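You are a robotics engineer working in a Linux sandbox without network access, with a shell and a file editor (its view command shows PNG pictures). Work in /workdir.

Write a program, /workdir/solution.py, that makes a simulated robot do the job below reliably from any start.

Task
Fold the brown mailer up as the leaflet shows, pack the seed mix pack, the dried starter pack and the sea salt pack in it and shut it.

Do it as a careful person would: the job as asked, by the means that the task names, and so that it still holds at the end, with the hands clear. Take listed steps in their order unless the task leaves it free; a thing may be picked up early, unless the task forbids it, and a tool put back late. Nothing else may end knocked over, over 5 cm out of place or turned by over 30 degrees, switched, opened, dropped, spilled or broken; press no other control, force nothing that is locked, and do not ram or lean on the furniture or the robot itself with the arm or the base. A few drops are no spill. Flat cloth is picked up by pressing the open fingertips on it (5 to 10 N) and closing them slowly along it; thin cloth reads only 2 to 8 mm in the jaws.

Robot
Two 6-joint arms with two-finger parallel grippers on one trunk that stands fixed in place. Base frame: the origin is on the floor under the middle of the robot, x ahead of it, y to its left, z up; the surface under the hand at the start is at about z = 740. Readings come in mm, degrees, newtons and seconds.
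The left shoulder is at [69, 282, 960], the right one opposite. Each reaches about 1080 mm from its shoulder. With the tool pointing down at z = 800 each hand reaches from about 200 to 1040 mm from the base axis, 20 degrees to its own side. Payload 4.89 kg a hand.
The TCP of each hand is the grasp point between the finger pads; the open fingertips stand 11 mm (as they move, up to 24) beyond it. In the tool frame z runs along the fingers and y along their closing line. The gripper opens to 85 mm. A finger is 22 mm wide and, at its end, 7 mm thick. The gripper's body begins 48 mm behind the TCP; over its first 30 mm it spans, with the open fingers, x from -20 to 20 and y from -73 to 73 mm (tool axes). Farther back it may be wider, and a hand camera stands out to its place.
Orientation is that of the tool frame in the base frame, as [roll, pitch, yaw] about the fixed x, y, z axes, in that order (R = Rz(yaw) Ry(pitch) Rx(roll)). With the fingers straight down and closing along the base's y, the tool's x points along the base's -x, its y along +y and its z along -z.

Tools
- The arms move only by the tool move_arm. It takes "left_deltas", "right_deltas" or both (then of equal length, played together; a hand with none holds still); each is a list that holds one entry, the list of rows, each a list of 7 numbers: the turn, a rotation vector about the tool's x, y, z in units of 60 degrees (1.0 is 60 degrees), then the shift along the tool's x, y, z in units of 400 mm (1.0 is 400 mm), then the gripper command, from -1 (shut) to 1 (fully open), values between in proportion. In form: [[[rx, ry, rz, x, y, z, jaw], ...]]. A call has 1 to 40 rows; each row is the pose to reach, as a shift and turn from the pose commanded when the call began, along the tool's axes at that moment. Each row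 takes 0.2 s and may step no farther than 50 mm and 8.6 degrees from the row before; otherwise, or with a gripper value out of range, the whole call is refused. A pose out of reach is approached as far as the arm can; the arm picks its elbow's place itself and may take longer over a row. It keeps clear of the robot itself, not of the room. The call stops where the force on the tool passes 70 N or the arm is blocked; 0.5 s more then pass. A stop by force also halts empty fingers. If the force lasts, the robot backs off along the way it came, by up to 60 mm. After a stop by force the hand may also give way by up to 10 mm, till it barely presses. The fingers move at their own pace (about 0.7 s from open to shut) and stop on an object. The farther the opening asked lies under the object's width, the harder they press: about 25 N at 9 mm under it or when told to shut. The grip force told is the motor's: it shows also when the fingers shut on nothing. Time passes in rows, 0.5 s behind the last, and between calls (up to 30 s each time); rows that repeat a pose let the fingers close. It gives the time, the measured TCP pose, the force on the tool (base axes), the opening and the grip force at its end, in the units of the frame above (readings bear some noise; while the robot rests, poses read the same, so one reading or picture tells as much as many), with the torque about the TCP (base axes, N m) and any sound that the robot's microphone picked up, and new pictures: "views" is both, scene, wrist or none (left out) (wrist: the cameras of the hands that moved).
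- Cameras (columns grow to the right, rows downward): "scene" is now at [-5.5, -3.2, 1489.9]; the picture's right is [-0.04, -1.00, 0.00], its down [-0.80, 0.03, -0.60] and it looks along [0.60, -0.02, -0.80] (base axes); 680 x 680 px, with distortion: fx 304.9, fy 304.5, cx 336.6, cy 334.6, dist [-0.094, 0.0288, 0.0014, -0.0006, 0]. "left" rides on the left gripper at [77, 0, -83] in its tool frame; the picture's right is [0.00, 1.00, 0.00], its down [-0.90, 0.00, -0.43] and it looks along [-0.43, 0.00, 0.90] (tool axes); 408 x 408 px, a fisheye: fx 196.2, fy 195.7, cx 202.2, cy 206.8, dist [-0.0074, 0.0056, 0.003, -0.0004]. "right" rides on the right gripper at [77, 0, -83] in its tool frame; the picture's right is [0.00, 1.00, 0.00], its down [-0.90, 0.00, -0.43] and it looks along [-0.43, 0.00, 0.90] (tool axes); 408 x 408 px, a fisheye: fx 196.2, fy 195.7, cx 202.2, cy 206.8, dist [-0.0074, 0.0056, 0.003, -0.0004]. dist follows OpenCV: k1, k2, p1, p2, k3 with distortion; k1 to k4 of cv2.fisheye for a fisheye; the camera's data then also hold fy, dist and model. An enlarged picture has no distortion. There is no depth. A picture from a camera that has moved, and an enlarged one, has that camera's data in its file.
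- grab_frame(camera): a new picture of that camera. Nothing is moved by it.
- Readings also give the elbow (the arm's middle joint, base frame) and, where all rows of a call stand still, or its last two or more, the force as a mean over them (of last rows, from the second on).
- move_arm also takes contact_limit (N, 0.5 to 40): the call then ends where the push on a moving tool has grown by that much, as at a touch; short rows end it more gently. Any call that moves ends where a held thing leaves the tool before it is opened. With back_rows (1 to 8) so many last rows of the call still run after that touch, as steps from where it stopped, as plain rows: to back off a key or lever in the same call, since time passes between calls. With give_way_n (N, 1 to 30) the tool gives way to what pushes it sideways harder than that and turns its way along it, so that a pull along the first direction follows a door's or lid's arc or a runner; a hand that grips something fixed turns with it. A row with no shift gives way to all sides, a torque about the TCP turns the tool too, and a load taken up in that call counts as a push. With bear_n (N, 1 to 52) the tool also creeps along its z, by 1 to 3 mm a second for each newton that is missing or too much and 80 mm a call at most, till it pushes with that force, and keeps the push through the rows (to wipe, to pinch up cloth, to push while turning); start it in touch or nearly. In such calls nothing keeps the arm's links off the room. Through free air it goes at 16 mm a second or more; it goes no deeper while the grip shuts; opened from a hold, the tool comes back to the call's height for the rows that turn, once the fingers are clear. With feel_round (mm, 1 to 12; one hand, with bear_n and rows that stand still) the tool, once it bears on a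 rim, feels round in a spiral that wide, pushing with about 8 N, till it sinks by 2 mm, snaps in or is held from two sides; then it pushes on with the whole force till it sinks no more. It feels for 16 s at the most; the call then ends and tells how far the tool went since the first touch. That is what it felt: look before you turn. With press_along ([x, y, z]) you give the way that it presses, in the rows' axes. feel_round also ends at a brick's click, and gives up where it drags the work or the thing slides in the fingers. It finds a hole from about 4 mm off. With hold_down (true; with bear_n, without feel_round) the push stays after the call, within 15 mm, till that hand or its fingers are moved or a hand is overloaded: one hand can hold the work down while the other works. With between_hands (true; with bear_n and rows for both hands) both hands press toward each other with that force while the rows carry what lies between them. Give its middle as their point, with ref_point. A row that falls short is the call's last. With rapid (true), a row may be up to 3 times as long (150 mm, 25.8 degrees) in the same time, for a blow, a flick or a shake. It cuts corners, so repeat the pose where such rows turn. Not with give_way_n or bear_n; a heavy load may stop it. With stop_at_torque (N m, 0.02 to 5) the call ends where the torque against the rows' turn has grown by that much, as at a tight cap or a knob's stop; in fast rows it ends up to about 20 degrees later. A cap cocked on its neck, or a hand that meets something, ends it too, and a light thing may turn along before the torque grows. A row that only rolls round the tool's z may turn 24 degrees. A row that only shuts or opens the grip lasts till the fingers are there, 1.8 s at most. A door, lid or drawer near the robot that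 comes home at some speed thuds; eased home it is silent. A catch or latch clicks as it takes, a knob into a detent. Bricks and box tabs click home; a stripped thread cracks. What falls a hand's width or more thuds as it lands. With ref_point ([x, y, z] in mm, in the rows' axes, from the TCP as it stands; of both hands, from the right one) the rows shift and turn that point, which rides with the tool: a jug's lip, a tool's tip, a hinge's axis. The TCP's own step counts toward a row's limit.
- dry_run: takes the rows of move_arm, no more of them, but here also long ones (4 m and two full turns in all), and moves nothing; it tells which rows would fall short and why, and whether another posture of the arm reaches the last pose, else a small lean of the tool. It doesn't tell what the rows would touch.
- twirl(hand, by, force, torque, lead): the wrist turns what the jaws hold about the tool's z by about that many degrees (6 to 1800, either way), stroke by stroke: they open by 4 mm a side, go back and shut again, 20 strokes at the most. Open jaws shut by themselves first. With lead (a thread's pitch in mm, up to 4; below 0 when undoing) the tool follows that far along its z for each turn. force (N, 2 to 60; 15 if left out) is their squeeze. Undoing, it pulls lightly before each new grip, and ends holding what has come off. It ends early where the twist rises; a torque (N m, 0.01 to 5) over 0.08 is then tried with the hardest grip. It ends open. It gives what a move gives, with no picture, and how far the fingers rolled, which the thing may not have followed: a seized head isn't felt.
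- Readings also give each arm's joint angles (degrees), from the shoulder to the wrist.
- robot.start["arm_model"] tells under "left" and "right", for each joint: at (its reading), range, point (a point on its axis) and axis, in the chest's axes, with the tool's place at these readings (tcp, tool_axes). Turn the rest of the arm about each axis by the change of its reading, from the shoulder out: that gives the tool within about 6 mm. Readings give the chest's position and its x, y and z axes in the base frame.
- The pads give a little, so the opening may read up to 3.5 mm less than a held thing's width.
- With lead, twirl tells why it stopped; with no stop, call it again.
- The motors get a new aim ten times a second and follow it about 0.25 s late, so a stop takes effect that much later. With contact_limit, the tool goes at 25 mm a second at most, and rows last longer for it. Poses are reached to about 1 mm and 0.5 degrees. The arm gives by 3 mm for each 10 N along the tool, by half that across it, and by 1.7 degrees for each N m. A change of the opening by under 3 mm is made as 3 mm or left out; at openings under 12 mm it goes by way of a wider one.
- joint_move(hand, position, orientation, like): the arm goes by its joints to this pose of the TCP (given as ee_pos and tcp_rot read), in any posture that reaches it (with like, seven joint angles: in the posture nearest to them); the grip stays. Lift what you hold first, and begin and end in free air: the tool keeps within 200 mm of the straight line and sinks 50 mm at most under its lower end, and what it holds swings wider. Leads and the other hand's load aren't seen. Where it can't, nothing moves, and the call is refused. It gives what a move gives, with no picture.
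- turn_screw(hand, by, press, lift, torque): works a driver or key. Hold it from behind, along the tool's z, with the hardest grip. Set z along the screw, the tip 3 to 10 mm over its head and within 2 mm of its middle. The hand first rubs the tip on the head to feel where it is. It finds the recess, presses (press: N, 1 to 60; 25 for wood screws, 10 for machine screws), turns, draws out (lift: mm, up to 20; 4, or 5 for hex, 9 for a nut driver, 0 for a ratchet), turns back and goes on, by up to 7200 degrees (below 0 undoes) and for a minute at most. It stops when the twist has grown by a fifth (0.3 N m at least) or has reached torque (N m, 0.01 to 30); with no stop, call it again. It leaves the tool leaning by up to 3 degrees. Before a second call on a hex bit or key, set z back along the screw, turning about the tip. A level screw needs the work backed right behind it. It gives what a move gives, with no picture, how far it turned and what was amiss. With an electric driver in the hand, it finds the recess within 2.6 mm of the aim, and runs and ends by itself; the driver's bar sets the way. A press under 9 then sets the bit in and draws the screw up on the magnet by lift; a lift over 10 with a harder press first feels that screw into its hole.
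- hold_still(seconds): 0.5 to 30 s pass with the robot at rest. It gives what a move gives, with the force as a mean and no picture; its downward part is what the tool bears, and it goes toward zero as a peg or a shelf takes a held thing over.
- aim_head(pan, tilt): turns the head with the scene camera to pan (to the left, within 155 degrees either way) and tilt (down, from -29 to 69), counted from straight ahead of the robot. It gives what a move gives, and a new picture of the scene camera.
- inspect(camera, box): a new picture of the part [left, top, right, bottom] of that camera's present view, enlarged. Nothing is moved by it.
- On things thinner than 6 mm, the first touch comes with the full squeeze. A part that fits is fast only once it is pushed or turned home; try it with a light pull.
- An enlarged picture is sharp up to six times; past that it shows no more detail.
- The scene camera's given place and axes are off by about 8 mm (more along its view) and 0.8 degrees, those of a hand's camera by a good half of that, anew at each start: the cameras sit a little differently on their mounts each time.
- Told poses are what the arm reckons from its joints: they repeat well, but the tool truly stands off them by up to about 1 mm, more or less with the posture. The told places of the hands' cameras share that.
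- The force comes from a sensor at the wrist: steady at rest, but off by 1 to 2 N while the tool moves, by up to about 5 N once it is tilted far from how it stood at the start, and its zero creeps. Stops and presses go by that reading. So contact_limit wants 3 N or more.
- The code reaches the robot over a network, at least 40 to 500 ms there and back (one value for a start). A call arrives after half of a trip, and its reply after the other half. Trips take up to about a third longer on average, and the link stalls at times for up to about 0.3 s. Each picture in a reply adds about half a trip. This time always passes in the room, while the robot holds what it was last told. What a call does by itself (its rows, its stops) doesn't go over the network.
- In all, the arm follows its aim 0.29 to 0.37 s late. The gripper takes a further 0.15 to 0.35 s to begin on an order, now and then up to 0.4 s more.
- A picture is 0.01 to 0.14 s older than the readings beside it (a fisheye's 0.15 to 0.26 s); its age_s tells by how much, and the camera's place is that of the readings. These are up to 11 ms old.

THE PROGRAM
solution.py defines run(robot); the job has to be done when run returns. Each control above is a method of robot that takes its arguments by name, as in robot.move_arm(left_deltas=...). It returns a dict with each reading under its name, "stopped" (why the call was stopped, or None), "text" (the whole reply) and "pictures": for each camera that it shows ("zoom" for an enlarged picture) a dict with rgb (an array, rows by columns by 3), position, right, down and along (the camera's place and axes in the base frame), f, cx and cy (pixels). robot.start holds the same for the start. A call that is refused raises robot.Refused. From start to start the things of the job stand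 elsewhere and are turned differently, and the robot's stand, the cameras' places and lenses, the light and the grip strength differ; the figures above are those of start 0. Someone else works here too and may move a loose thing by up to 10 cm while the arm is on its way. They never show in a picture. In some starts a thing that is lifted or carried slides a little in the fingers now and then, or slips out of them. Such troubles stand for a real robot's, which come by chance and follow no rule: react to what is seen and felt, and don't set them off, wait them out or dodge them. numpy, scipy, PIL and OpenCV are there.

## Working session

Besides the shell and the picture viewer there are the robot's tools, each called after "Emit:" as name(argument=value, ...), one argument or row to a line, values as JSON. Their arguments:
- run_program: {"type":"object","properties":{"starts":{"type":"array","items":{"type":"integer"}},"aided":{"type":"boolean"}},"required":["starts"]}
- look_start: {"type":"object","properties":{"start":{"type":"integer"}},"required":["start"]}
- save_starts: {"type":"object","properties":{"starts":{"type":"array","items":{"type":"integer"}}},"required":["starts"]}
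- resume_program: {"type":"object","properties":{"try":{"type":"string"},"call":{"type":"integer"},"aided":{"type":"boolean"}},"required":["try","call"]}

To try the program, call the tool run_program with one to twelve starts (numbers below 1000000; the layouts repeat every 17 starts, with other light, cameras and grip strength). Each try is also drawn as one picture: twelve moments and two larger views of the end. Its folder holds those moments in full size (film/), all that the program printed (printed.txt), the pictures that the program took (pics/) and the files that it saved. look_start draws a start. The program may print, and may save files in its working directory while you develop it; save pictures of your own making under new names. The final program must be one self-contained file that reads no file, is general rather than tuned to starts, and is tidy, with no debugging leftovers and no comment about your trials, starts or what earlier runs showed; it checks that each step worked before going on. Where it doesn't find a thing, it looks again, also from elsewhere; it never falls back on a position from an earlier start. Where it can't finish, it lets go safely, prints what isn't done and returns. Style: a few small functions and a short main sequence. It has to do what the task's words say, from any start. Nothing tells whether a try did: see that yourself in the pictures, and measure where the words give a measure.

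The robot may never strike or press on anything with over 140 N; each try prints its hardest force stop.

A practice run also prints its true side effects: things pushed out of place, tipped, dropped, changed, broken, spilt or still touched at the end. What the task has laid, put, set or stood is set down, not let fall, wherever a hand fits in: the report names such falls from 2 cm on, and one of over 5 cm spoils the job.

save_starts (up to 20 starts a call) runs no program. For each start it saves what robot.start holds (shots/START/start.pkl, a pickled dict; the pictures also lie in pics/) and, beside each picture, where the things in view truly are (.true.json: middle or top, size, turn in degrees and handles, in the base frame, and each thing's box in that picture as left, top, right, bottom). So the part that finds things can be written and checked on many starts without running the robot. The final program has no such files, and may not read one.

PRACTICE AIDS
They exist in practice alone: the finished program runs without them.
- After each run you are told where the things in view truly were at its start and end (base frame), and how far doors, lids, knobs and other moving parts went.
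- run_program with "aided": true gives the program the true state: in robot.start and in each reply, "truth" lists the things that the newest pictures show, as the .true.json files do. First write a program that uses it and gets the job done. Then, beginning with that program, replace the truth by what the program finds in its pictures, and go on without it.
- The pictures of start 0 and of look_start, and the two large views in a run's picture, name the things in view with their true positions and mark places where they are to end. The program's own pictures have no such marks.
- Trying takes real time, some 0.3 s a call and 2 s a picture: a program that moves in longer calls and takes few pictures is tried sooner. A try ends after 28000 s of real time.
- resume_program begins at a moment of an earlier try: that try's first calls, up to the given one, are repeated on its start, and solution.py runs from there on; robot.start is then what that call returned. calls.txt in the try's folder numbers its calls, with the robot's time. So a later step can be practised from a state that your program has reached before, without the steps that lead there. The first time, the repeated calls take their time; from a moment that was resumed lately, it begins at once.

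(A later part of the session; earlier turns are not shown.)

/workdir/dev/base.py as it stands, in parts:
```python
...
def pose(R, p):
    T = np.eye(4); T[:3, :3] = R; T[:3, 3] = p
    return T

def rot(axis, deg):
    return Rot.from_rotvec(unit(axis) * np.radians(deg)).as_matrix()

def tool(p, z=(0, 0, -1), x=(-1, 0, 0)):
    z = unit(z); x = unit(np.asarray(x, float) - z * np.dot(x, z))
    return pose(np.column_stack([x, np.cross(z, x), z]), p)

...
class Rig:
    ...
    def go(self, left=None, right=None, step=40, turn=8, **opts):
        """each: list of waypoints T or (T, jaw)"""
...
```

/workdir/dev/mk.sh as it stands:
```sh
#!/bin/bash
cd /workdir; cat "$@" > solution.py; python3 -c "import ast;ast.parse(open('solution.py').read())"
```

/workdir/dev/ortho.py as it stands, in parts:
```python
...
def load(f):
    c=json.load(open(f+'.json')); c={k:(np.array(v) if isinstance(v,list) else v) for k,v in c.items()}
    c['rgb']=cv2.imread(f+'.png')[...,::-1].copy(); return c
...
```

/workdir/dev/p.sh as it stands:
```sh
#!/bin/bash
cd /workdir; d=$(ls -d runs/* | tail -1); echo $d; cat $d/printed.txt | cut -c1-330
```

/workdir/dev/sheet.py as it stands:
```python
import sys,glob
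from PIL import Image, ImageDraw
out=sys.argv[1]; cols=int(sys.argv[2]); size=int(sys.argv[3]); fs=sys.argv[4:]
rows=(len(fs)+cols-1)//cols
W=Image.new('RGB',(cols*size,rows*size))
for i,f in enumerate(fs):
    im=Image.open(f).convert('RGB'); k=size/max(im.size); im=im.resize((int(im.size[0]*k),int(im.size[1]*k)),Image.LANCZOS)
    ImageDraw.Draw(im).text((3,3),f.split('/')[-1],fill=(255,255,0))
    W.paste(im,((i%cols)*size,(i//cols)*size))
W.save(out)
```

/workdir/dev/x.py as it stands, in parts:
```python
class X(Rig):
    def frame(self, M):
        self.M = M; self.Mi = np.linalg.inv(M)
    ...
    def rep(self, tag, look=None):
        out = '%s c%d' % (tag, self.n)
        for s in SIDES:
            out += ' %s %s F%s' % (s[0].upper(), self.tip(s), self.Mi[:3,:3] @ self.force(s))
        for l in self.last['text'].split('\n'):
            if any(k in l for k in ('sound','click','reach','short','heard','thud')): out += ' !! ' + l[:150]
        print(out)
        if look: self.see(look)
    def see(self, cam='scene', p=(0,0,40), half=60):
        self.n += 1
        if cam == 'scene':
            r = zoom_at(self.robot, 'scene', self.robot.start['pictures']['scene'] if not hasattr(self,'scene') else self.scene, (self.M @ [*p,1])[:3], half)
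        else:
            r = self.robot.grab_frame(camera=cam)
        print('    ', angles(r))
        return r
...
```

Emit:
run_program(
  starts=[4],
  aided=true,
)

```text
start 4: the program ran to its end; ended at 126 s after 61 calls; force stops 0; side effects: kit box is still touched; picture: runs/007_start4/film.png
truly, at the start (base frame, mm): brown mailer middle [553.0, -108.0, 741.0], turned -90.0 degrees; seed mix pack middle [583.0, 359.0, 748.0], turned 71.0 degrees; brown mailer inside top [557.0, -108.0, 743.0], turned -90.0 degrees; dried starter pack middle [474.0, 235.0, 748.0], turned -62.0 degrees; sea salt pack middle [471.0, -516.0, 748.0], turned -81.0 degrees; brown mailer right outer wall middle [553.0, -252.0, 741.0], turned to 0.0 degrees (shut 90.0, open 0.0); brown mailer right wall top middle [553.0, -290.0, 741.0], turned to 0.0 degrees (shut 90.0, open 0.0); brown mailer right inner wall middle [553.0, -329.0, 741.0], turned to 0.0 degrees (shut 90.0, open 0.0); brown mailer right front ear middle [455.0, -241.0, 741.0], turned to -0.0 degrees (shut 90.0, open 0.0); brown mailer right back ear middle [651.0, -241.0, 741.0], turned to 0.0 degrees (shut 90.0, open 0.0); brown mailer front wall middle [454.0, -108.0, 741.0], turned to 0.0 degrees (shut 90.0, open 0.0); brown mailer back wall middle [653.0, -108.0, 741.0], turned to -0.0 degrees (shut 90.0, open 0.0); brown mailer right lid wing middle [751.0, -231.0, 741.0], turned to 0.0 degrees (shut 90.0, open 0.0); brown mailer left inner wall middle [553.0, 114.0, 741.0], turned to 0.0 degrees (shut 90.0, open 0.0); brown mailer left back ear middle [651.0, 26.0, 741.0], turned to 0.0 degrees (shut 90.0, open 0.0); brown mailer left wall top middle [553.0, 75.0, 741.0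], turned to 0.0 degrees (shut 90.0, open 0.0)
truly, at the end (base frame, mm): brown mailer middle [553.0, -111.0, 741.0], turned -90.0 degrees; seed mix pack middle [583.0, 359.0, 748.0], turned 71.0 degrees; brown mailer inside top [557.0, -111.0, 743.0], turned -90.0 degrees; dried starter pack middle [474.0, 235.0, 748.0], turned -62.0 degrees; sea salt pack middle [471.0, -516.0, 748.0], turned -81.0 degrees; brown mailer back wall middle [653.0, -111.0, 741.0], turned to 0.0 degrees (shut 90.0, open 0.0); brown mailer front wall middle [485.0, -111.0, 777.0], turned to 83.5 degrees (shut 90.0, open 0.0); brown mailer right back ear middle [651.0, -245.0, 742.0], turned to 0.0 degrees (shut 90.0, open 0.0); brown mailer right front ear middle [480.0, -244.0, 775.0], turned to -10.5 degrees (shut 90.0, open 0.0); brown mailer right outer wall middle [553.0, -255.0, 742.0], turned to 0.0 degrees (shut 90.0, open 0.0); brown mailer lid middle [751.0, -111.0, 741.0], turned to -0.0 degrees (shut 90.0, open 0.0); brown mailer left back ear middle [652.0, 23.0, 742.0], turned to 0.0 degrees (shut 90.0, open 0.0); brown mailer left front ear middle [480.0, 22.0, 775.0], turned to -10.5 degrees (shut 90.0, open 0.0); brown mailer left outer wall middle [553.0, 33.0, 742.0], turned to 0.0 degrees (shut 90.0, open 0.0); brown mailer right wall top middle [553.0, -294.0, 742.0], turned to -0.0 degrees (shut 90.0, open 0.0); brown mailer right lid wing middle [751.0, -235.0, 742.0], turned to 0.0 degrees (shut 90.0, open 0.0)
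truly, parts that move: brown mailer right outer wall turns from 90 (shut) to 0 (open) degrees: 0 at the start, 0 to 0 on the way, 0 at the end; brown mailer right wall top turns from 90 (shut) to 0 (open) degrees: 0 at the start, 0 to 0 on the way, -0 at the end; brown mailer right inner wall turns from 90 (shut) to 0 (open) degrees: 0 at the start, 0 to 0 on the way, 0 at the end; brown mailer right front ear turns from 90 (shut) to 0 (open) degrees: -0 at the start, -27.7 to -0 on the way, -10.5 at the end; brown mailer right back ear turns from 90 (shut) to 0 (open) degrees: 0 at the start, 0 to 0 on the way, 0 at the end; brown mailer front wall turns from 90 (shut) to 0 (open) degrees: 0 at the start, 0 to 146.7 on the way, 83.5 at the end; brown mailer back wall turns from 90 (shut) to 0 (open) degrees: -0 at the start, -0 to 0.2 on the way, 0 at the end; brown mailer right lid wing turns from 90 (shut) to 0 (open) degrees: 0 at the start, 0 to 0 on the way, 0 at the end
 | front wall 19.1
max 60 c22 L [27.5 45.1  5.9] F[-4.3  5.9 23.9] R [  25.4 -111.6   46.1] F[-0.5 -5.3  2.8]
     box [554.0, -110.0, 741.0] -90.0 tilt 0 | front wall 59.4
free c24 L [27.6 44.9  5.9] F[-4.4  5.7 24. ] R [  25.3 -148.1   12.7] F[0.6 0.6 0.4]
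     box [554.0, -110.0, 741.0] -90.0 tilt 0 | front wall 29.9
max 75 c27 L [27.6 44.9  5.9] F[-4.1  5.5 24.1] R [ 25.1 -93.8  46.6] F[ 1.2 -3.2  2.2]
     box [554.0, -110.0, 741.0] -90.0 tilt 0 | front wall 75.3
free c29 L [27.7 44.9  5.9] F[-4.   5.7 24. ] R [  25.5 -147.8   12.4] F[0.1 0.7 0.5]
     box [554.0, -110.0, 741.0] -90.0 tilt 0 | front wall 39.1
max 90 c32 L [27.9 44.6  5.8] F[-3.3  5.6 24.1] R [ 25.5 -75.9  45.9] F[-0.9 -4.5  0.3]
     box [554.0, -110.0, 741.0] -90.0 tilt 0 | front wall 90.6
free c34 L [27.9 44.6  5.8] F[-4.9  3.9 24.6] R [  25.6 -147.9   12.5] F[-0.2  0.6  0. ]
     box [553.0, -110.0, 741.0] -90.0 tilt 0 | front wall 48
max 105 c37 L [28.1 44.6  5.8] F[-4.5  4.4 24.3] R [ 25.4 -61.7  54.9] F[-0.3 -3.8 -0.2]
     box [553.0, -110.0, 742.0] -90.0 tilt 0 | front wall 105.1
free c40 L [28.1 44.6  5.8] F[-3.9  3.8 24.4] R [  25.7 -148.3   12.5] F[ 0.1 -0.3  0.2]
     box [553.0, -110.0, 741.0] -90.0 tilt 0 | front wall 57.1
max 120 c43 L [28.2 44.5  5.8] F[-3.9  4.1 24.2] R [ 25.4 -48.2  49.7] F[ 0.2 -2.9  0.2]
     box [553.0, -111.0, 741.0] -90.0 tilt 0 | front wall 120.1
free c46 L [28.3 44.5  5.8] F[-3.7  4.2 24.2] R [  25.8 -148.2   12. ] F[-0.3  0.4 -0.1]
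     box [553.0, -111.0, 741.0] -90.0 tilt 0 | front wall 66.4
max 135 c49 L [28.4 44.5  5.8] F[-3.3  4.  24.1] R [ 25.7 -36.   41.8] F[ 0.  -3.9  2. ]
     box [553.0, -111.0, 741.0] -90.0 tilt 0 | front wall 134.7, left front ear -1, right front ear -1
free c52 L [28.4 44.4  5.8] F[-3.3  3.8 24.3] R [  25.5 -148.    12.1] F[0.4 0.6 0.1]
     box [553.0, -111.0, 741.0] -90.0 tilt 0 | front wall 75.5, left front ear -1, right front ear -1
max 150 c55 L [28.5 44.6  5.8] F[-2.8  4.4 23.9] R [ 25.6 -28.4  32.7] F[ 0.2 -7.4  8.7]
     box [553.0, -111.0, 741.0] -90.0 tilt 0 | front wall 146.7, left front ear -27.7, right front ear -27.7
free c58 L [28.6 44.6  5.8] F[-3.   4.  23.8] R [  25.3 -148.2   12.4] F[0.6 0.1 0.8]
     box [553.0, -111.0, 741.0] -90.0 tilt 0 | front wall 83.5, left front ear -10.5, right front ear -10.5
later c60 L [28.8 44.4  5.8] F[-2.7  3.6 24.3] R [  25.3 -148.1   11.8] F[0.4 0.2 0.4]
     box [553.0, -111.0, 741.0] -90.0 tilt 0 | front wall 83.5, left front ear -10.5, right front ear -10.5
```

```bash
cd /workdir; dev/p.sh | head -24
```

```text
runs/007_start4
   stop: stopped in row 4 (left hand): the force on the tool changed by as much as was as
   stop: stopped in row 4 (right hand): the force on the tool changed by as much as was a
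table c5 L [26.8 44.4  5.8] F[-7.5  3.7 24.6] R [  24.2 -152.    -0.5] F[0.8 0.3 0.3]
edge c6 L [26.9 44.4  5.8] F[-7.3  3.9 24.4] R [  25.6 -146.7   -0.6] F[-0.1 -5.2  1. ]
10 c7 L [27.4 44.9  5.7] F[-5.8  5.6 23.7] R [  25.4 -144.9   10.3] F[  1.5 -11.   -1.2]
     box [553.0, -110.0, 742.0] -90.0 tilt 0 | front wall 8.9
25 c9 L [27.2 45.1  5.9] F[-5.3  5.9 24.1] R [  25.4 -139.8   28.6] F[  1.4 -11.2  -0.2]
     box [554.0, -110.0, 742.0] -90.0 tilt 0 | front wall 24.1
free c11 L [27.2 45.   5.9] F[-5.7  5.8 23.7] R [  25.  -149.5   36.1] F[-0.2  1.  -0.2]
     box [554.0, -110.0, 741.0] -90.0 tilt 0 | front wall 6.5
max 45 c17 L [27.4 45.   5.9] F[-4.5  6.3 23.2] R [  25.3 -129.6   38.9] F[  0.8 -13.6   6.9]
     box [554.0, -110.0, 741.0] -90.0 tilt 0 | front wall 40
free c19 L [27.5 45.   5.9] F[-4.5  5.5 24. ] R [  25.5 -148.1   11.9] F[-0.   0.5  0.6]
     box [554.0, -110.0, 741.0] -90.0 tilt 0 | front wall 19.1
max 60 c22 L [27.5 45.1  5.9] F[-4.3  5.9 23.9] R [  25.4 -111.6   46.1] F[-0.5 -5.3  2.8]
     box [554.0, -110.0, 741.0] -90.0 tilt 0 | front wall 59.4
free c24 L [27.6 44.9  5.9] F[-4.4  5.7 24. ] R [  25.3 -148.1   12.7] F[0.6 0.6 0.4]
     box [554.0, -110.0, 741.0] -90.0 tilt 0 | front wall 29.9
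max 75 c27 L [27.6 44.9  5.9] F[-4.1  5.5 24.1] R [ 25.1 -93.8  46.6] F[ 1.2 -3.2  2.2]
     box [554.0, -110.0, 741.0] -90.0 tilt 0 | front wall 75.3
free c29 L [27.7 44.9  5.9] F[-4.   5.7 24. ] R [  25.5 -147.8   12.4] F[0.1 0.7 0.5]
     box [554.0, -110.0, 741.0] -90.0 tilt 0 | front wall 39.1
max 90 c32 L [27.9 44.6  5.8] F[-3.3  5.6 24.1] R [ 25.5 -75.9  45.9] F[-0.9 -4.5  0.3]
```

```bash
cd /workdir
cat > dev/kin.py <<'EOF'
import pickle, numpy as np
from scipy.spatial.transform import Rotation as Rot
S=pickle.load(open('/workdir/shots/0/start.pkl','rb'))
AM=S['arm_model']
def fk(side,q,pts=False):
    m=AM[side]; T=np.eye(4); out=[]
    for i in range(7):
        a=np.array(m['axis'][i]); p=np.array(m['point'][i])
        out.append(((T@[*p,1])[:3]+[0,0,960],T[:3,:3]@a))
        if i==2: continue
        R=Rot.from_rotvec(a/np.linalg.norm(a)*np.radians(q[i]-m['at'][i])).as_matrix()
        D=np.eye(4); D[:3,:3]=R; D[:3,3]=p-R@p; T=T@D
    E=np.eye(4); E[:3,:3]=Rot.from_matrix(np.array(m['tool_axes']).T).as_matrix(); E[:3,3]=m['tcp']
    E=T@E; E[2,3]+=960
    return (E,out) if pts else E
def ik(side,T,q0=None,it=60):
    q=np.array(q0 if q0 is not None else AM[side]['at'],float); rg=np.array(AM[side]['range'])
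    for _ in range(it):
        E,o=fk(side,q,True)
        e=np.r_[T[:3,3]-E[:3,3],200*Rot.from_matrix(T[:3,:3]@E[:3,:3].T).as_rotvec()]
        if np.linalg.norm(e)<.2: break
        J=np.array([np.r_[np.cross(a,E[:3,3]-p),200*a] for p,a in o]).T
        dq=np.degrees(np.linalg.solve(J.T@J+30*np.eye(7),J.T@e))
        q=np.clip(q+dq*min(1,12/abs(dq).max()),rg[:,0],rg[:,1])
    return q,np.linalg.norm(e)
if __name__=='__main__':
    np.set_printoptions(precision=1,suppress=True)
    print(fk('right',[23.9,46.7,0,58.8,84.4,76.1,32.3]))
    E,o=fk('right',AM['right']['at'],True); print([p for p,a in o])
EOF
python3 dev/kin.py; ls runs/007_start4/pics/*zoom.png | wc -l; python3 dev/sheet.py pics/s.png 3 500 $(ls runs/007_start4/pics/*zoom.png | sed -n '2p;11p;17p;18p;19p;20p')
```

```text
[[ -0.9   0.2  -0.4 618.2]
 [  0.2   1.    0.1  37.7]
 [  0.4  -0.   -0.9 891.5]
 [  0.    0.    0.    1. ]]
[array([  60., -420.,  960.]), array([  25.1, -286.5,  960. ]), array([  25.1, -286.5,  960. ]), array([ 115.4, -398.3, 1380.9]), array([ 473.7, -304.6, 1252.6]), array([ 441.6, -181.7, 1252.6]), array([ 538.3, -156.3, 1152.5])]
20
```

View /workdir/pics/s.png

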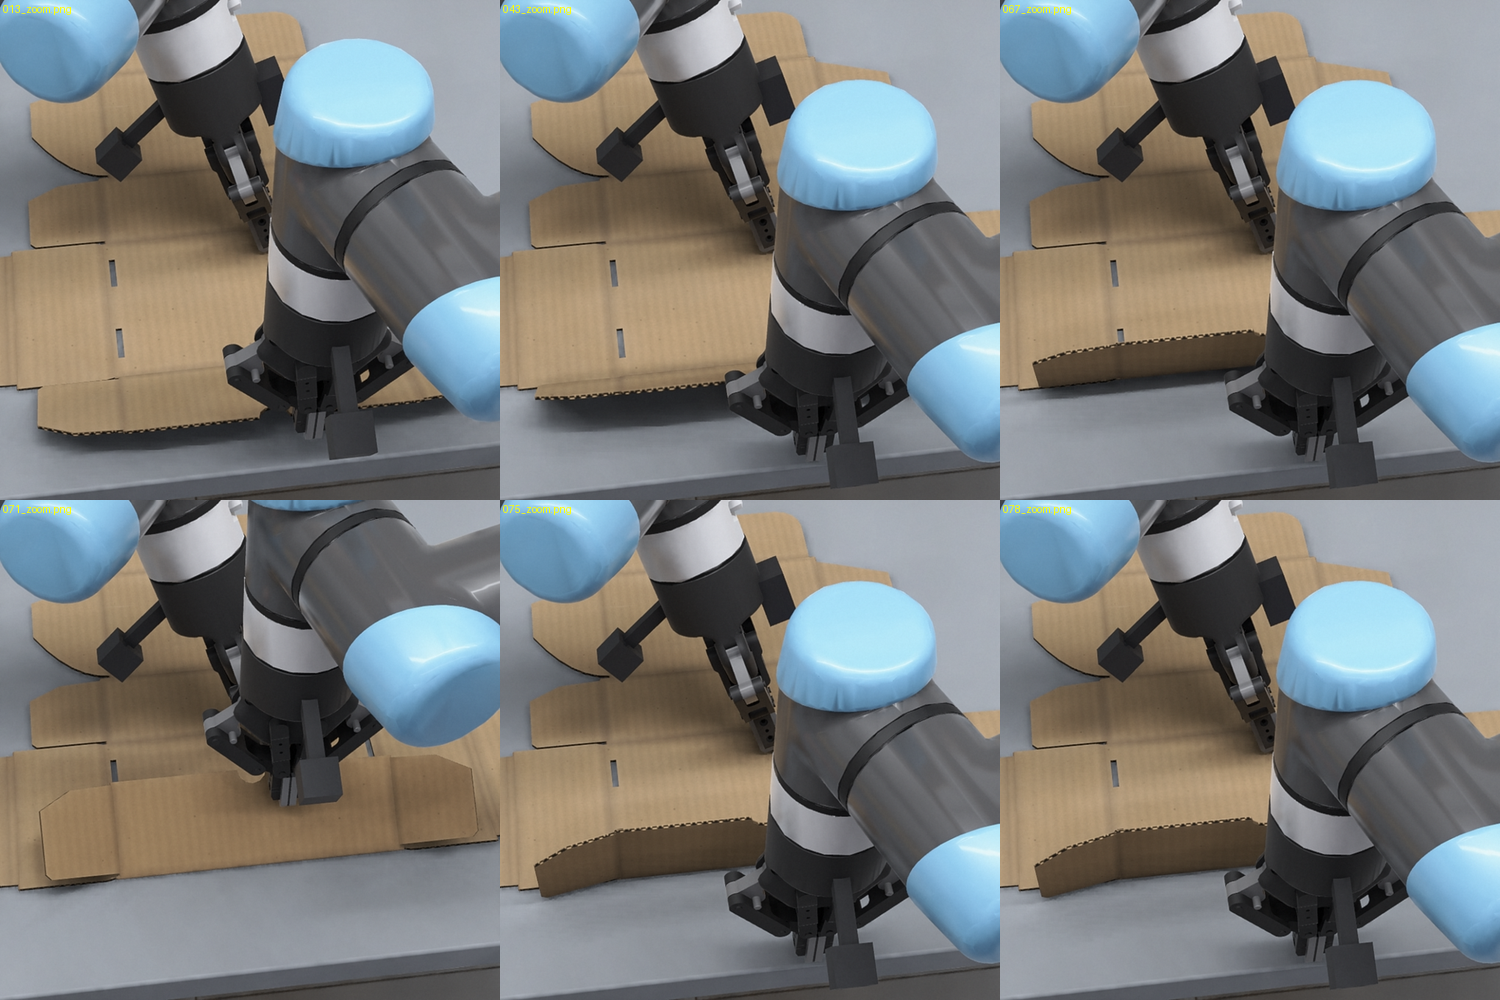

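```bash
cd /workdir; cat >> dev/x.py <<'EOF'
    def C(self, c, d=(0,0,1), x=(0,-1,0), off=(0,0,23.7)):
        T = self.M @ tool(c, -np.asarray(d,float), x)
        T[:3,3] -= T[:3,:3] @ off
        return T
def sc(a): return np.sin(np.radians(a)), np.cos(np.radians(a))
def lean(a, psi):
    s,c = sc(a); sp,cp = sc(psi)
    return np.array([s*cp, s*sp, c])
EOF
cat > dev/e4.py <<'EOF'
def run(robot):
    g = X(robot); g.frame(pose(rot((0,0,1),-88.0),[484,-55,740])); C = g.C
    H = lambda z: C((30,-38,z), lean(42,-90), (0,-1,0), (-11,0,10.1))
    E = (11,0,23.7)
    W = lambda c, L=0: C(c, lean(L,0), (-1,0,1 if L>30 else 0), E)
    g.go(left=(H(50),85), right=(W((165,210,40)),0))
    g.go(left=H(18), right=W((165,210,5)))
    H = lambda z: C((30,-38,z), lean(42,-90), (0,-1,0), (11,0,10.1))
    g.go(left=H(-3), contact_limit=3, step=3); g.rep('touch')
    T = g.cmd['left'].copy(); T[2,3] -= 5
    g.go(left=[T]*3, step=2); g.rep('press')
    g.go(right=W((165,210,-3)), contact_limit=3, step=2); g.rep('table')
    g.go(right=[W((160,210,0))]*2+[W((156,210,0))]*4, step=1.5, bear_n=1.5); g.rep('edge')
    def arc(e): 
        s,c = sc(e); return (97+59.3*c, 210, 59.3*s)
    g.go(right=[W(arc(e)) for e in (3,6,10,15)]+[W(arc(20),5),W(arc(25),15)], step=3); g.rep('wing', 'scene')
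    g.go(right=[W((145,206,27),45), W((130,200,30),65)], step=5); g.rep('under', 'scene')
    g.go(right=[W((105,185,32),68), W((88,165,35),68)], step=8); g.rep('lid', 'scene')
    def wall(a, r, L, psi):
        s,c = sc(a); s2,c2 = sc(min(a,90))
        return C((85, 64+r*c+1.4*s, 1.4+r*s-1.4*c), lean(L,psi), (0,-s2,c2), E)
    g.go(right=[wall(30,90,66,10), wall(45,68,63,22)], step=8); g.rep('45', 'scene')
    g.go(right=[wall(60,58,60,30), wall(75,58,55,35), wall(90,58,50,35)], step=8); g.rep('90', 'scene')
    g.go(right=[wall(a,58,50,35) for a in (100,110,120,130,140)], step=8); g.rep('140', 'scene')
    g.go(right=[wall(a,58,50,35) for a in (120,100,80,65)], step=15); g.rep('free', 'scene')
    g.see('right'); g.see('left')
EOF
dev/mk.sh dev/base.py dev/x.py dev/e4.py
cat > dev/v.sh <<'EOF'
#!/bin/bash
# v.sh [cols size] : sheet of the last run's own pictures
cd /workdir; d=$(ls -d runs/* | tail -1); python3 dev/sheet.py pics/s.png ${1:-4} ${2:-400} $(ls $d/pics/*.png | grep -v '/000_' | tail -${3:-12})
EOF
chmod +x dev/v.sh
```

```text
(no output)
```

Emit:
run_program(
  starts=[12],
  aided=true,
)

```text
start 12: the program ran to its end; ended at 30 s after 22 calls; force stops 0; side effects: kit box is still touched; picture: runs/008_start12/film.png
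truly, at the start (base frame, mm): brown mailer middle [484.0, -55.0, 741.0], turned -88.0 degrees; seed mix pack middle [812.0, 157.0, 748.0], turned 155.0 degrees; brown mailer inside top [488.0, -55.0, 743.0], turned -88.0 degrees; dried starter pack middle [470.0, 280.0, 748.0], turned 48.0 degrees; sea salt pack middle [562.0, -411.0, 748.0], turned 30.0 degrees; brown mailer right back ear middle [587.0, -186.0, 741.0], turned to 0.0 degrees (shut 90.0, open 0.0); brown mailer right inner wall middle [492.0, -276.0, 741.0], turned to 0.0 degrees (shut 90.0, open 0.0); brown mailer right wall top middle [490.0, -238.0, 741.0], turned to 0.0 degrees (shut 90.0, open 0.0); brown mailer right lid wing middle [686.0, -172.0, 741.0], turned to 0.0 degrees (shut 90.0, open 0.0); brown mailer right outer wall middle [489.0, -199.0, 741.0], turned to 0.0 degrees (shut 90.0, open 0.0); brown mailer left inner wall middle [477.0, 166.0, 741.0], turned to 0.0 degrees (shut 90.0, open 0.0); brown mailer left back ear middle [578.0, 82.0, 741.0], turned to 0.0 degrees (shut 90.0, open 0.0); brown mailer left wall top middle [479.0, 128.0, 741.0], turned to 0.0 degrees (shut 90.0, open 0.0); brown mailer left outer wall middle [480.0, 89.0, 741.0], turned to 0.0 degrees (shut 90.0, open 0.0); brown mailer left lid wing middle [678.0, 75.0, 741.0], turned to 0.0 degrees (shut 90.0, open 0.0); brown mailer right front ear middle [391.0, -192.0, 741.0], turned to 0.0 degrees (shut 90.0, open 0.0)
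truly, at the end (base frame, mm): brown mailer middle [486.0, -54.0, 742.0], turned -87.0 degrees; seed mix pack middle [812.0, 157.0, 748.0], turned 155.0 degrees; brown mailer inside top [489.0, -54.0, 743.0], turned -87.0 degrees; dried starter pack middle [470.0, 280.0, 748.0], turned 48.0 degrees; sea salt pack middle [562.0, -411.0, 748.0], turned 30.0 degrees; brown mailer front wall middle [386.0, -59.0, 742.0], turned to 0.0 degrees (shut 90.0, open 0.0); brown mailer right back ear middle [590.0, -183.0, 742.0], turned to 0.0 degrees (shut 90.0, open 0.0); brown mailer right lid wing middle [689.0, -169.0, 742.0], turned to 0.2 degrees (shut 90.0, open 0.0); brown mailer right front ear middle [393.0, -192.0, 742.0], turned to 0.0 degrees (shut 90.0, open 0.0); brown mailer back wall middle [585.0, -50.0, 742.0], turned to -0.0 degrees (shut 90.0, open 0.0); brown mailer right outer wall middle [492.0, -198.0, 742.0], turned to 0.0 degrees (shut 90.0, open 0.0); brown mailer right wall top middle [494.0, -237.0, 742.0], turned to -0.0 degrees (shut 90.0, open 0.0); brown mailer lid middle [683.0, -45.0, 741.0], turned to 0.0 degrees (shut 90.0, open 0.0); brown mailer left front ear middle [381.0, 75.0, 742.0], turned to 0.0 degrees (shut 90.0, open 0.0); brown mailer right inner wall middle [495.0, -275.0, 742.0], turned to -0.0 degrees (shut 90.0, open 0.0); brown mailer left outer wall middle [479.0, 90.0, 742.0], turned to 0.0 degrees (shut 90.0, open 0.0)
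truly, parts that move: brown mailer right back ear turns from 90 (shut) to 0 (open) degrees: 0 at the start, 0 to 0 on the way, 0 at the end; brown mailer right inner wall turns from 90 (shut) to 0 (open) degrees: 0 at the start, 0 to 0 on the way, -0 at the end; brown mailer right wall top turns from 90 (shut) to 0 (open) degrees: 0 at the start, 0 to 0 on the way, -0 at the end; brown mailer right lid wing turns from 90 (shut) to 0 (open) degrees: 0 at the start, 0 to 0.2 on the way, 0.2 at the end; brown mailer right outer wall turns from 90 (shut) to 0 (open) degrees: 0 at the start, 0 to 0 on the way, 0 at the end; brown mailer left inner wall turns from 90 (shut) to 0 (open) degrees: 0 at the start, 0 to 0 on the way, 0 at the end; brown mailer left back ear turns from 90 (shut) to 0 (open) degrees: 0 at the start, 0 to 0 on the way, 0 at the end; brown mailer left wall top turns from 90 (shut) to 0 (open) degrees: 0 at the start, 0 to 0 on the way, 0 at the end
   stop: stopped in row 3 (left hand): the force on the tool changed by as much as was as
touch c3 L [ 30.8 -36.7   1.8] F[1.4 1.6 1.8] R [175.8 209.4   5.2] F[0.1 0.2 0.3]
press c4 L [ 30.9 -36.7   1.5] F[ 0.   3.4 13.3] R [175.7 209.2   5.3] F[0.  0.  0.3]
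   stop: stopped in row 4 (right hand): the force on the tool changed by as much as was a
table c5 L [ 30.9 -36.6   1.9] F[2. 1. 1.] R [175.8 208.9   0.8] F[0.2 0.1 0.9]
edge c6 L [ 30.9 -37.    1.9] F[ 1.9 -0.2  0.3] R [167.5 210.6   0.5] F[ 0.9 -0.5  2.4]
wing c7 L [ 30.8 -36.8   1.9] F[1.2 0.1 1.2] R [161.2 210.5  22.5] F[-0.2  0.4 -0.4]
     box [485.0, -54.0, 742.0] -87.0 tilt 0 | 
under c9 L [ 30.9 -36.8   1.9] F[1.4 0.1 0.7] R [135.1 200.5  20.1] F[-0.2  0.9 -1.7]
     box [485.0, -54.0, 742.0] -87.0 tilt 0 | 
lid c11 L [ 30.9 -36.8   1.9] F[ 1.8 -0.1  0.5] R [ 91.8 164.7  25.1] F[-0.1  0.7 -2. ]
     box [485.0, -54.0, 742.0] -87.0 tilt 0 | 
45 c13 L [ 30.9 -36.8   1.9] F[2.  0.2 0.4] R [ 86.  121.5  41. ] F[-0.1  0.2 -1.9]
     box [485.0, -54.0, 742.0] -87.0 tilt 0 | 
90 c15 L [ 30.9 -36.8   1.9] F[2.  0.2 0.3] R [82.  75.  55.3] F[-0.2  0.  -1.6]
     box [485.0, -54.0, 742.0] -87.0 tilt 0 | 
140 c17 L [ 30.9 -36.8   1.9] F[2.  0.2 0.5] R [81.5 30.3 36.3] F[ 0.5  0.4 -1.1]
     box [486.0, -54.0, 742.0] -87.0 tilt 0 | 
free c19 L [ 30.9 -36.9   1.9] F[1.5 0.2 0.4] R [84.1 99.5 47.9] F[ 0.1 -0.3 -1. ]
     box [486.0, -54.0, 742.0] -87.0 tilt 0 | 
     box [486.0, -54.0, 742.0] -87.0 tilt 0 | 
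     box [486.0, -54.0, 742.0] -87.0 tilt 0 |
```

```bash
cd /workdir; dev/p.sh | head -12; dev/v.sh
```

```text
runs/008_start12
   stop: stopped in row 3 (left hand): the force on the tool changed by as much as was as
touch c3 L [ 30.8 -36.7   1.8] F[1.4 1.6 1.8] R [175.8 209.4   5.2] F[0.1 0.2 0.3]
press c4 L [ 30.9 -36.7   1.5] F[ 0.   3.4 13.3] R [175.7 209.2   5.3] F[0.  0.  0.3]
   stop: stopped in row 4 (right hand): the force on the tool changed by as much as was a
table c5 L [ 30.9 -36.6   1.9] F[2. 1. 1.] R [175.8 208.9   0.8] F[0.2 0.1 0.9]
edge c6 L [ 30.9 -37.    1.9] F[ 1.9 -0.2  0.3] R [167.5 210.6   0.5] F[ 0.9 -0.5  2.4]
wing c7 L [ 30.8 -36.8   1.9] F[1.2 0.1 1.2] R [161.2 210.5  22.5] F[-0.2  0.4 -0.4]
     box [485.0, -54.0, 742.0] -87.0 tilt 0 | 
under c9 L [ 30.9 -36.8   1.9] F[1.4 0.1 0.7] R [135.1 200.5  20.1] F[-0.2  0.9 -1.7]
     box [485.0, -54.0, 742.0] -87.0 tilt 0 | 
lid c11 L [ 30.9 -36.8   1.9] F[ 1.8 -0.1  0.5] R [ 91.8 164.7  25.1] F[-0.1  0.7 -2. ]
```

View /workdir/pics/s.png

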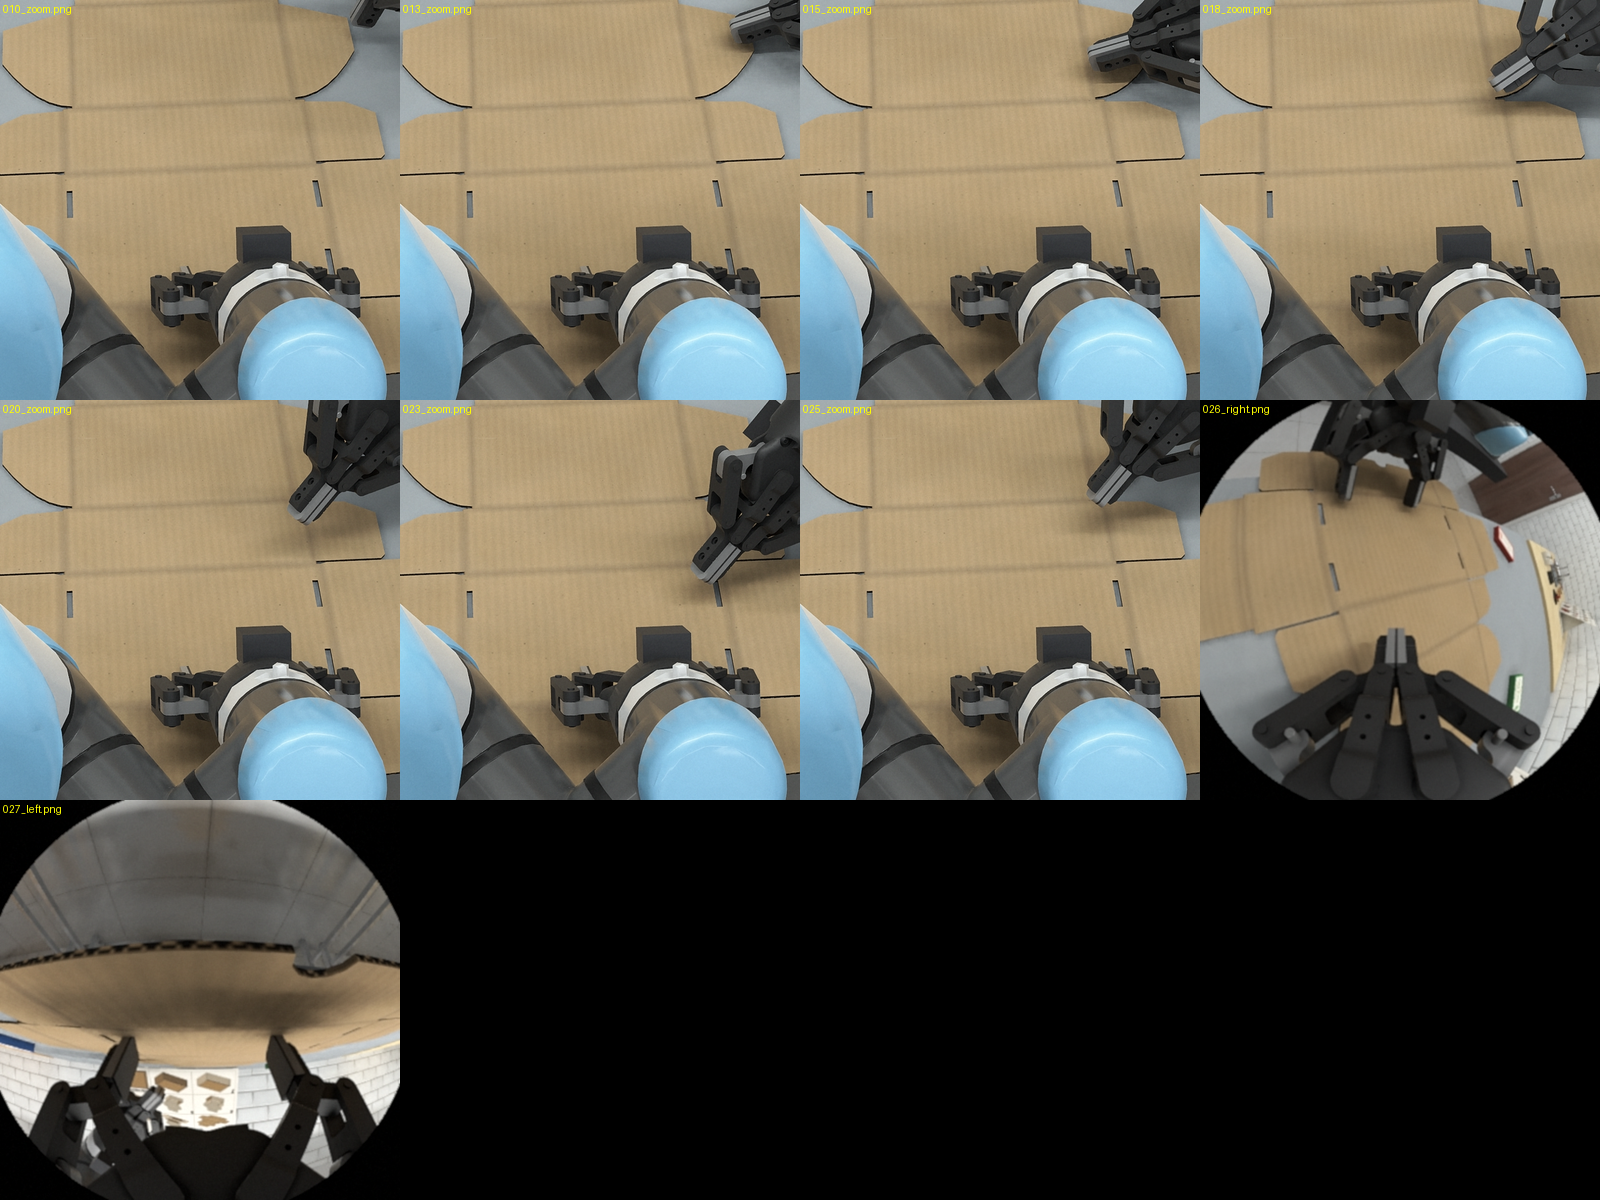

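```bash
cd /workdir; cat >> dev/x.py <<'EOF'
def pin(g, s, T, n=25):
    g.go(**{s: T}, contact_limit=3, step=3)
    way = [float(v) for v in g.cmd[s][:3,:3].T @ [0,0,-1]]
    g.go(**{s: [g.cmd[s]]*4}, bear_n=n, hold_down=True, press_along=way)
EOF
python3 - <<'EOF'
s=open('/workdir/dev/e4.py').read()
a=s.index("    g.go(left=H(-3)"); b=s.index("    g.go(right=W((165,210,-3))")
s=s[:a]+"    pin(g,'left',H(-3),30); g.rep('press')\n"+s[b:]
open('/workdir/dev/e4.py','w').write(s)
EOF
dev/mk.sh dev/base.py dev/x.py dev/e4.py
```

```text
(no output)
```

Emit:
run_program(
  starts=[12],
  aided=true,
)

```text
start 12: the program ran to its end; ended at 29 s after 22 calls; force stops 0; side effects: kit box is still touched; picture: runs/009_start12/film.png
truly, at the start (base frame, mm): brown mailer middle [484.0, -55.0, 741.0], turned -88.0 degrees; seed mix pack middle [812.0, 157.0, 748.0], turned 155.0 degrees; brown mailer inside top [488.0, -55.0, 743.0], turned -88.0 degrees; dried starter pack middle [470.0, 280.0, 748.0], turned 48.0 degrees; sea salt pack middle [562.0, -411.0, 748.0], turned 30.0 degrees; brown mailer right back ear middle [587.0, -186.0, 741.0], turned to 0.0 degrees (shut 90.0, open 0.0); brown mailer right inner wall middle [492.0, -276.0, 741.0], turned to 0.0 degrees (shut 90.0, open 0.0); brown mailer right wall top middle [490.0, -238.0, 741.0], turned to 0.0 degrees (shut 90.0, open 0.0); brown mailer right lid wing middle [686.0, -172.0, 741.0], turned to 0.0 degrees (shut 90.0, open 0.0); brown mailer right outer wall middle [489.0, -199.0, 741.0], turned to 0.0 degrees (shut 90.0, open 0.0); brown mailer left inner wall middle [477.0, 166.0, 741.0], turned to 0.0 degrees (shut 90.0, open 0.0); brown mailer left back ear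 middle [578.0, 82.0, 741.0], turned to 0.0 degrees (shut 90.0, open 0.0); brown mailer left wall top middle [479.0, 128.0, 741.0], turned to 0.0 degrees (shut 90.0, open 0.0); brown mailer left outer wall middle [480.0, 89.0, 741.0], turned to 0.0 degrees (shut 90.0, open 0.0); brown mailer left lid wing middle [678.0, 75.0, 741.0], turned to 0.0 degrees (shut 90.0, open 0.0); brown mailer right front ear middle [391.0, -192.0, 741.0], turned to 0.0 degrees (shut 90.0, open 0.0)
truly, at the end (base frame, mm): brown mailer middle [482.0, -53.0, 741.0], turned -86.0 degrees; seed mix pack middle [812.0, 157.0, 748.0], turned 155.0 degrees; brown mailer inside top [486.0, -53.0, 743.0], turned -86.0 degrees; dried starter pack middle [470.0, 280.0, 748.0], turned 48.0 degrees; sea salt pack middle [562.0, -411.0, 748.0], turned 30.0 degrees; brown mailer front wall middle [383.0, -60.0, 742.0], turned to 0.0 degrees (shut 90.0, open 0.0); brown mailer right back ear middle [589.0, -180.0, 742.0], turned to 0.0 degrees (shut 90.0, open 0.0); brown mailer right lid wing middle [688.0, -163.0, 744.0], turned to 5.9 degrees (shut 90.0, open 0.0); brown mailer right front ear middle [393.0, -193.0, 742.0], turned to 0.0 degrees (shut 90.0, open 0.0); brown mailer back wall middle [581.0, -46.0, 742.0], turned to -0.0 degrees (shut 90.0, open 0.0); brown mailer right outer wall middle [492.0, -197.0, 742.0], turned to 0.0 degrees (shut 90.0, open 0.0); brown mailer right wall top middle [494.0, -236.0, 742.0], turned to -0.0 degrees (shut 90.0, open 0.0); brown mailer lid middle [679.0, -39.0, 741.0], turned to 0.0 degrees (shut 90.0, open 0.0); brown mailer right inner wall middle [497.0, -274.0, 742.0], turned to -0.0 degrees (shut 90.0, open 0.0); brown mailer left front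 ear middle [374.0, 74.0, 742.0], turned to 0.0 degrees (shut 90.0, open 0.0); brown mailer left outer wall middle [472.0, 91.0, 742.0], turned to 0.0 degrees (shut 90.0, open 0.0)
truly, parts that move: brown mailer right back ear turns from 90 (shut) to 0 (open) degrees: 0 at the start, 0 to 0 on the way, 0 at the end; brown mailer right inner wall turns from 90 (shut) to 0 (open) degrees: 0 at the start, 0 to 0 on the way, -0 at the end; brown mailer right wall top turns from 90 (shut) to 0 (open) degrees: 0 at the start, 0 to 0 on the way, -0 at the end; brown mailer right lid wing turns from 90 (shut) to 0 (open) degrees: 0 at the start, 0 to 22.8 on the way, 5.9 at the end; brown mailer right outer wall turns from 90 (shut) to 0 (open) degrees: 0 at the start, 0 to 0 on the way, 0 at the end; brown mailer left inner wall turns from 90 (shut) to 0 (open) degrees: 0 at the start, 0 to 0 on the way, 0 at the end; brown mailer left back ear turns from 90 (shut) to 0 (open) degrees: 0 at the start, 0 to 0 on the way, 0 at the end; brown mailer left wall top turns from 90 (shut) to 0 (open) degrees: 0 at the start, 0 to 0 on the way, 0 at the end
   stop: stopped in row 2 (left hand): the force on the tool changed by as much as was as
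press c4 L [ 30.7 -36.6   1.3] F[-4.1 -0.3 30.2] R [175.8 209.6   5.7] F[0.1 0.2 0.6]
   stop: stopped in row 4 (right hand): the force on the tool changed by as much as was a
table c5 L [ 30.7 -36.6   1.3] F[-4.  -0.2 30.1] R [175.4 209.4   0.9] F[0.  0.  0.4]
edge c6 L [ 30.8 -36.8   1.3] F[-4.  -0.8 30.1] R [169.6 210.    0.6] F[5.6 0.4 2.1]
wing c7 L [ 30.6 -37.4   1.4] F[-4.1 -2.4 29.8] R [161.3 210.8  22.2] F[ 4.6  1.6 -0.1]
     box [484.0, -54.0, 742.0] -87.0 tilt 0 | right lid wing 22.8
under c9 L [ 30.9 -37.6   1.1] F[-2.9 -3.2 29.5] R [133.1 200.6  20.1] F[-0.4  0.7 -1.5]
     box [481.0, -53.0, 742.0] -86.0 tilt 0 | right lid wing 5.9
lid c11 L [ 30.9 -37.5   1.1] F[-2.6 -2.9 29.3] R [ 90.3 164.5  24.6] F[ 0.2  0.8 -1.2]
     box [481.0, -53.0, 742.0] -86.0 tilt 0 | right lid wing 5.9
45 c13 L [ 31.  -37.5   1.1] F[-2.  -2.8 29.3] R [ 84.3 120.8  41. ] F[-0.1  0.2 -1.9]
     box [481.0, -53.0, 741.0] -86.0 tilt 0 | right lid wing 5.9
90 c15 L [ 31.  -37.5   1.1] F[-2.5 -2.5 29.1] R [80.2 74.8 55.3] F[ 0.2  0.1 -1.3]
     box [482.0, -53.0, 741.0] -86.0 tilt 0 | right lid wing 5.9
140 c17 L [ 31.  -37.5   1.1] F[-2.3 -2.8 29.1] R [79.8 30.2 36.2] F[ 0.2  0.1 -1. ]
     box [482.0, -53.0, 741.0] -86.0 tilt 0 | right lid wing 5.9
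free c19 L [ 31.1 -37.5   1.1] F[-2.1 -2.7 29. ] R [81.9 99.3 47.7] F[ 0.3 -0.4 -1.2]
     box [482.0, -53.0, 741.0] -86.0 tilt 0 | right lid wing 5.9
     box [482.0, -53.0, 741.0] -86.0 tilt 0 | right lid wing 5.9
     box [482.0, -53.0, 741.0] -86.0 tilt 0 | right lid wing 5.9
```

```bash
cd /workdir; dev/v.sh 5 320
```

```text
(no output)
```

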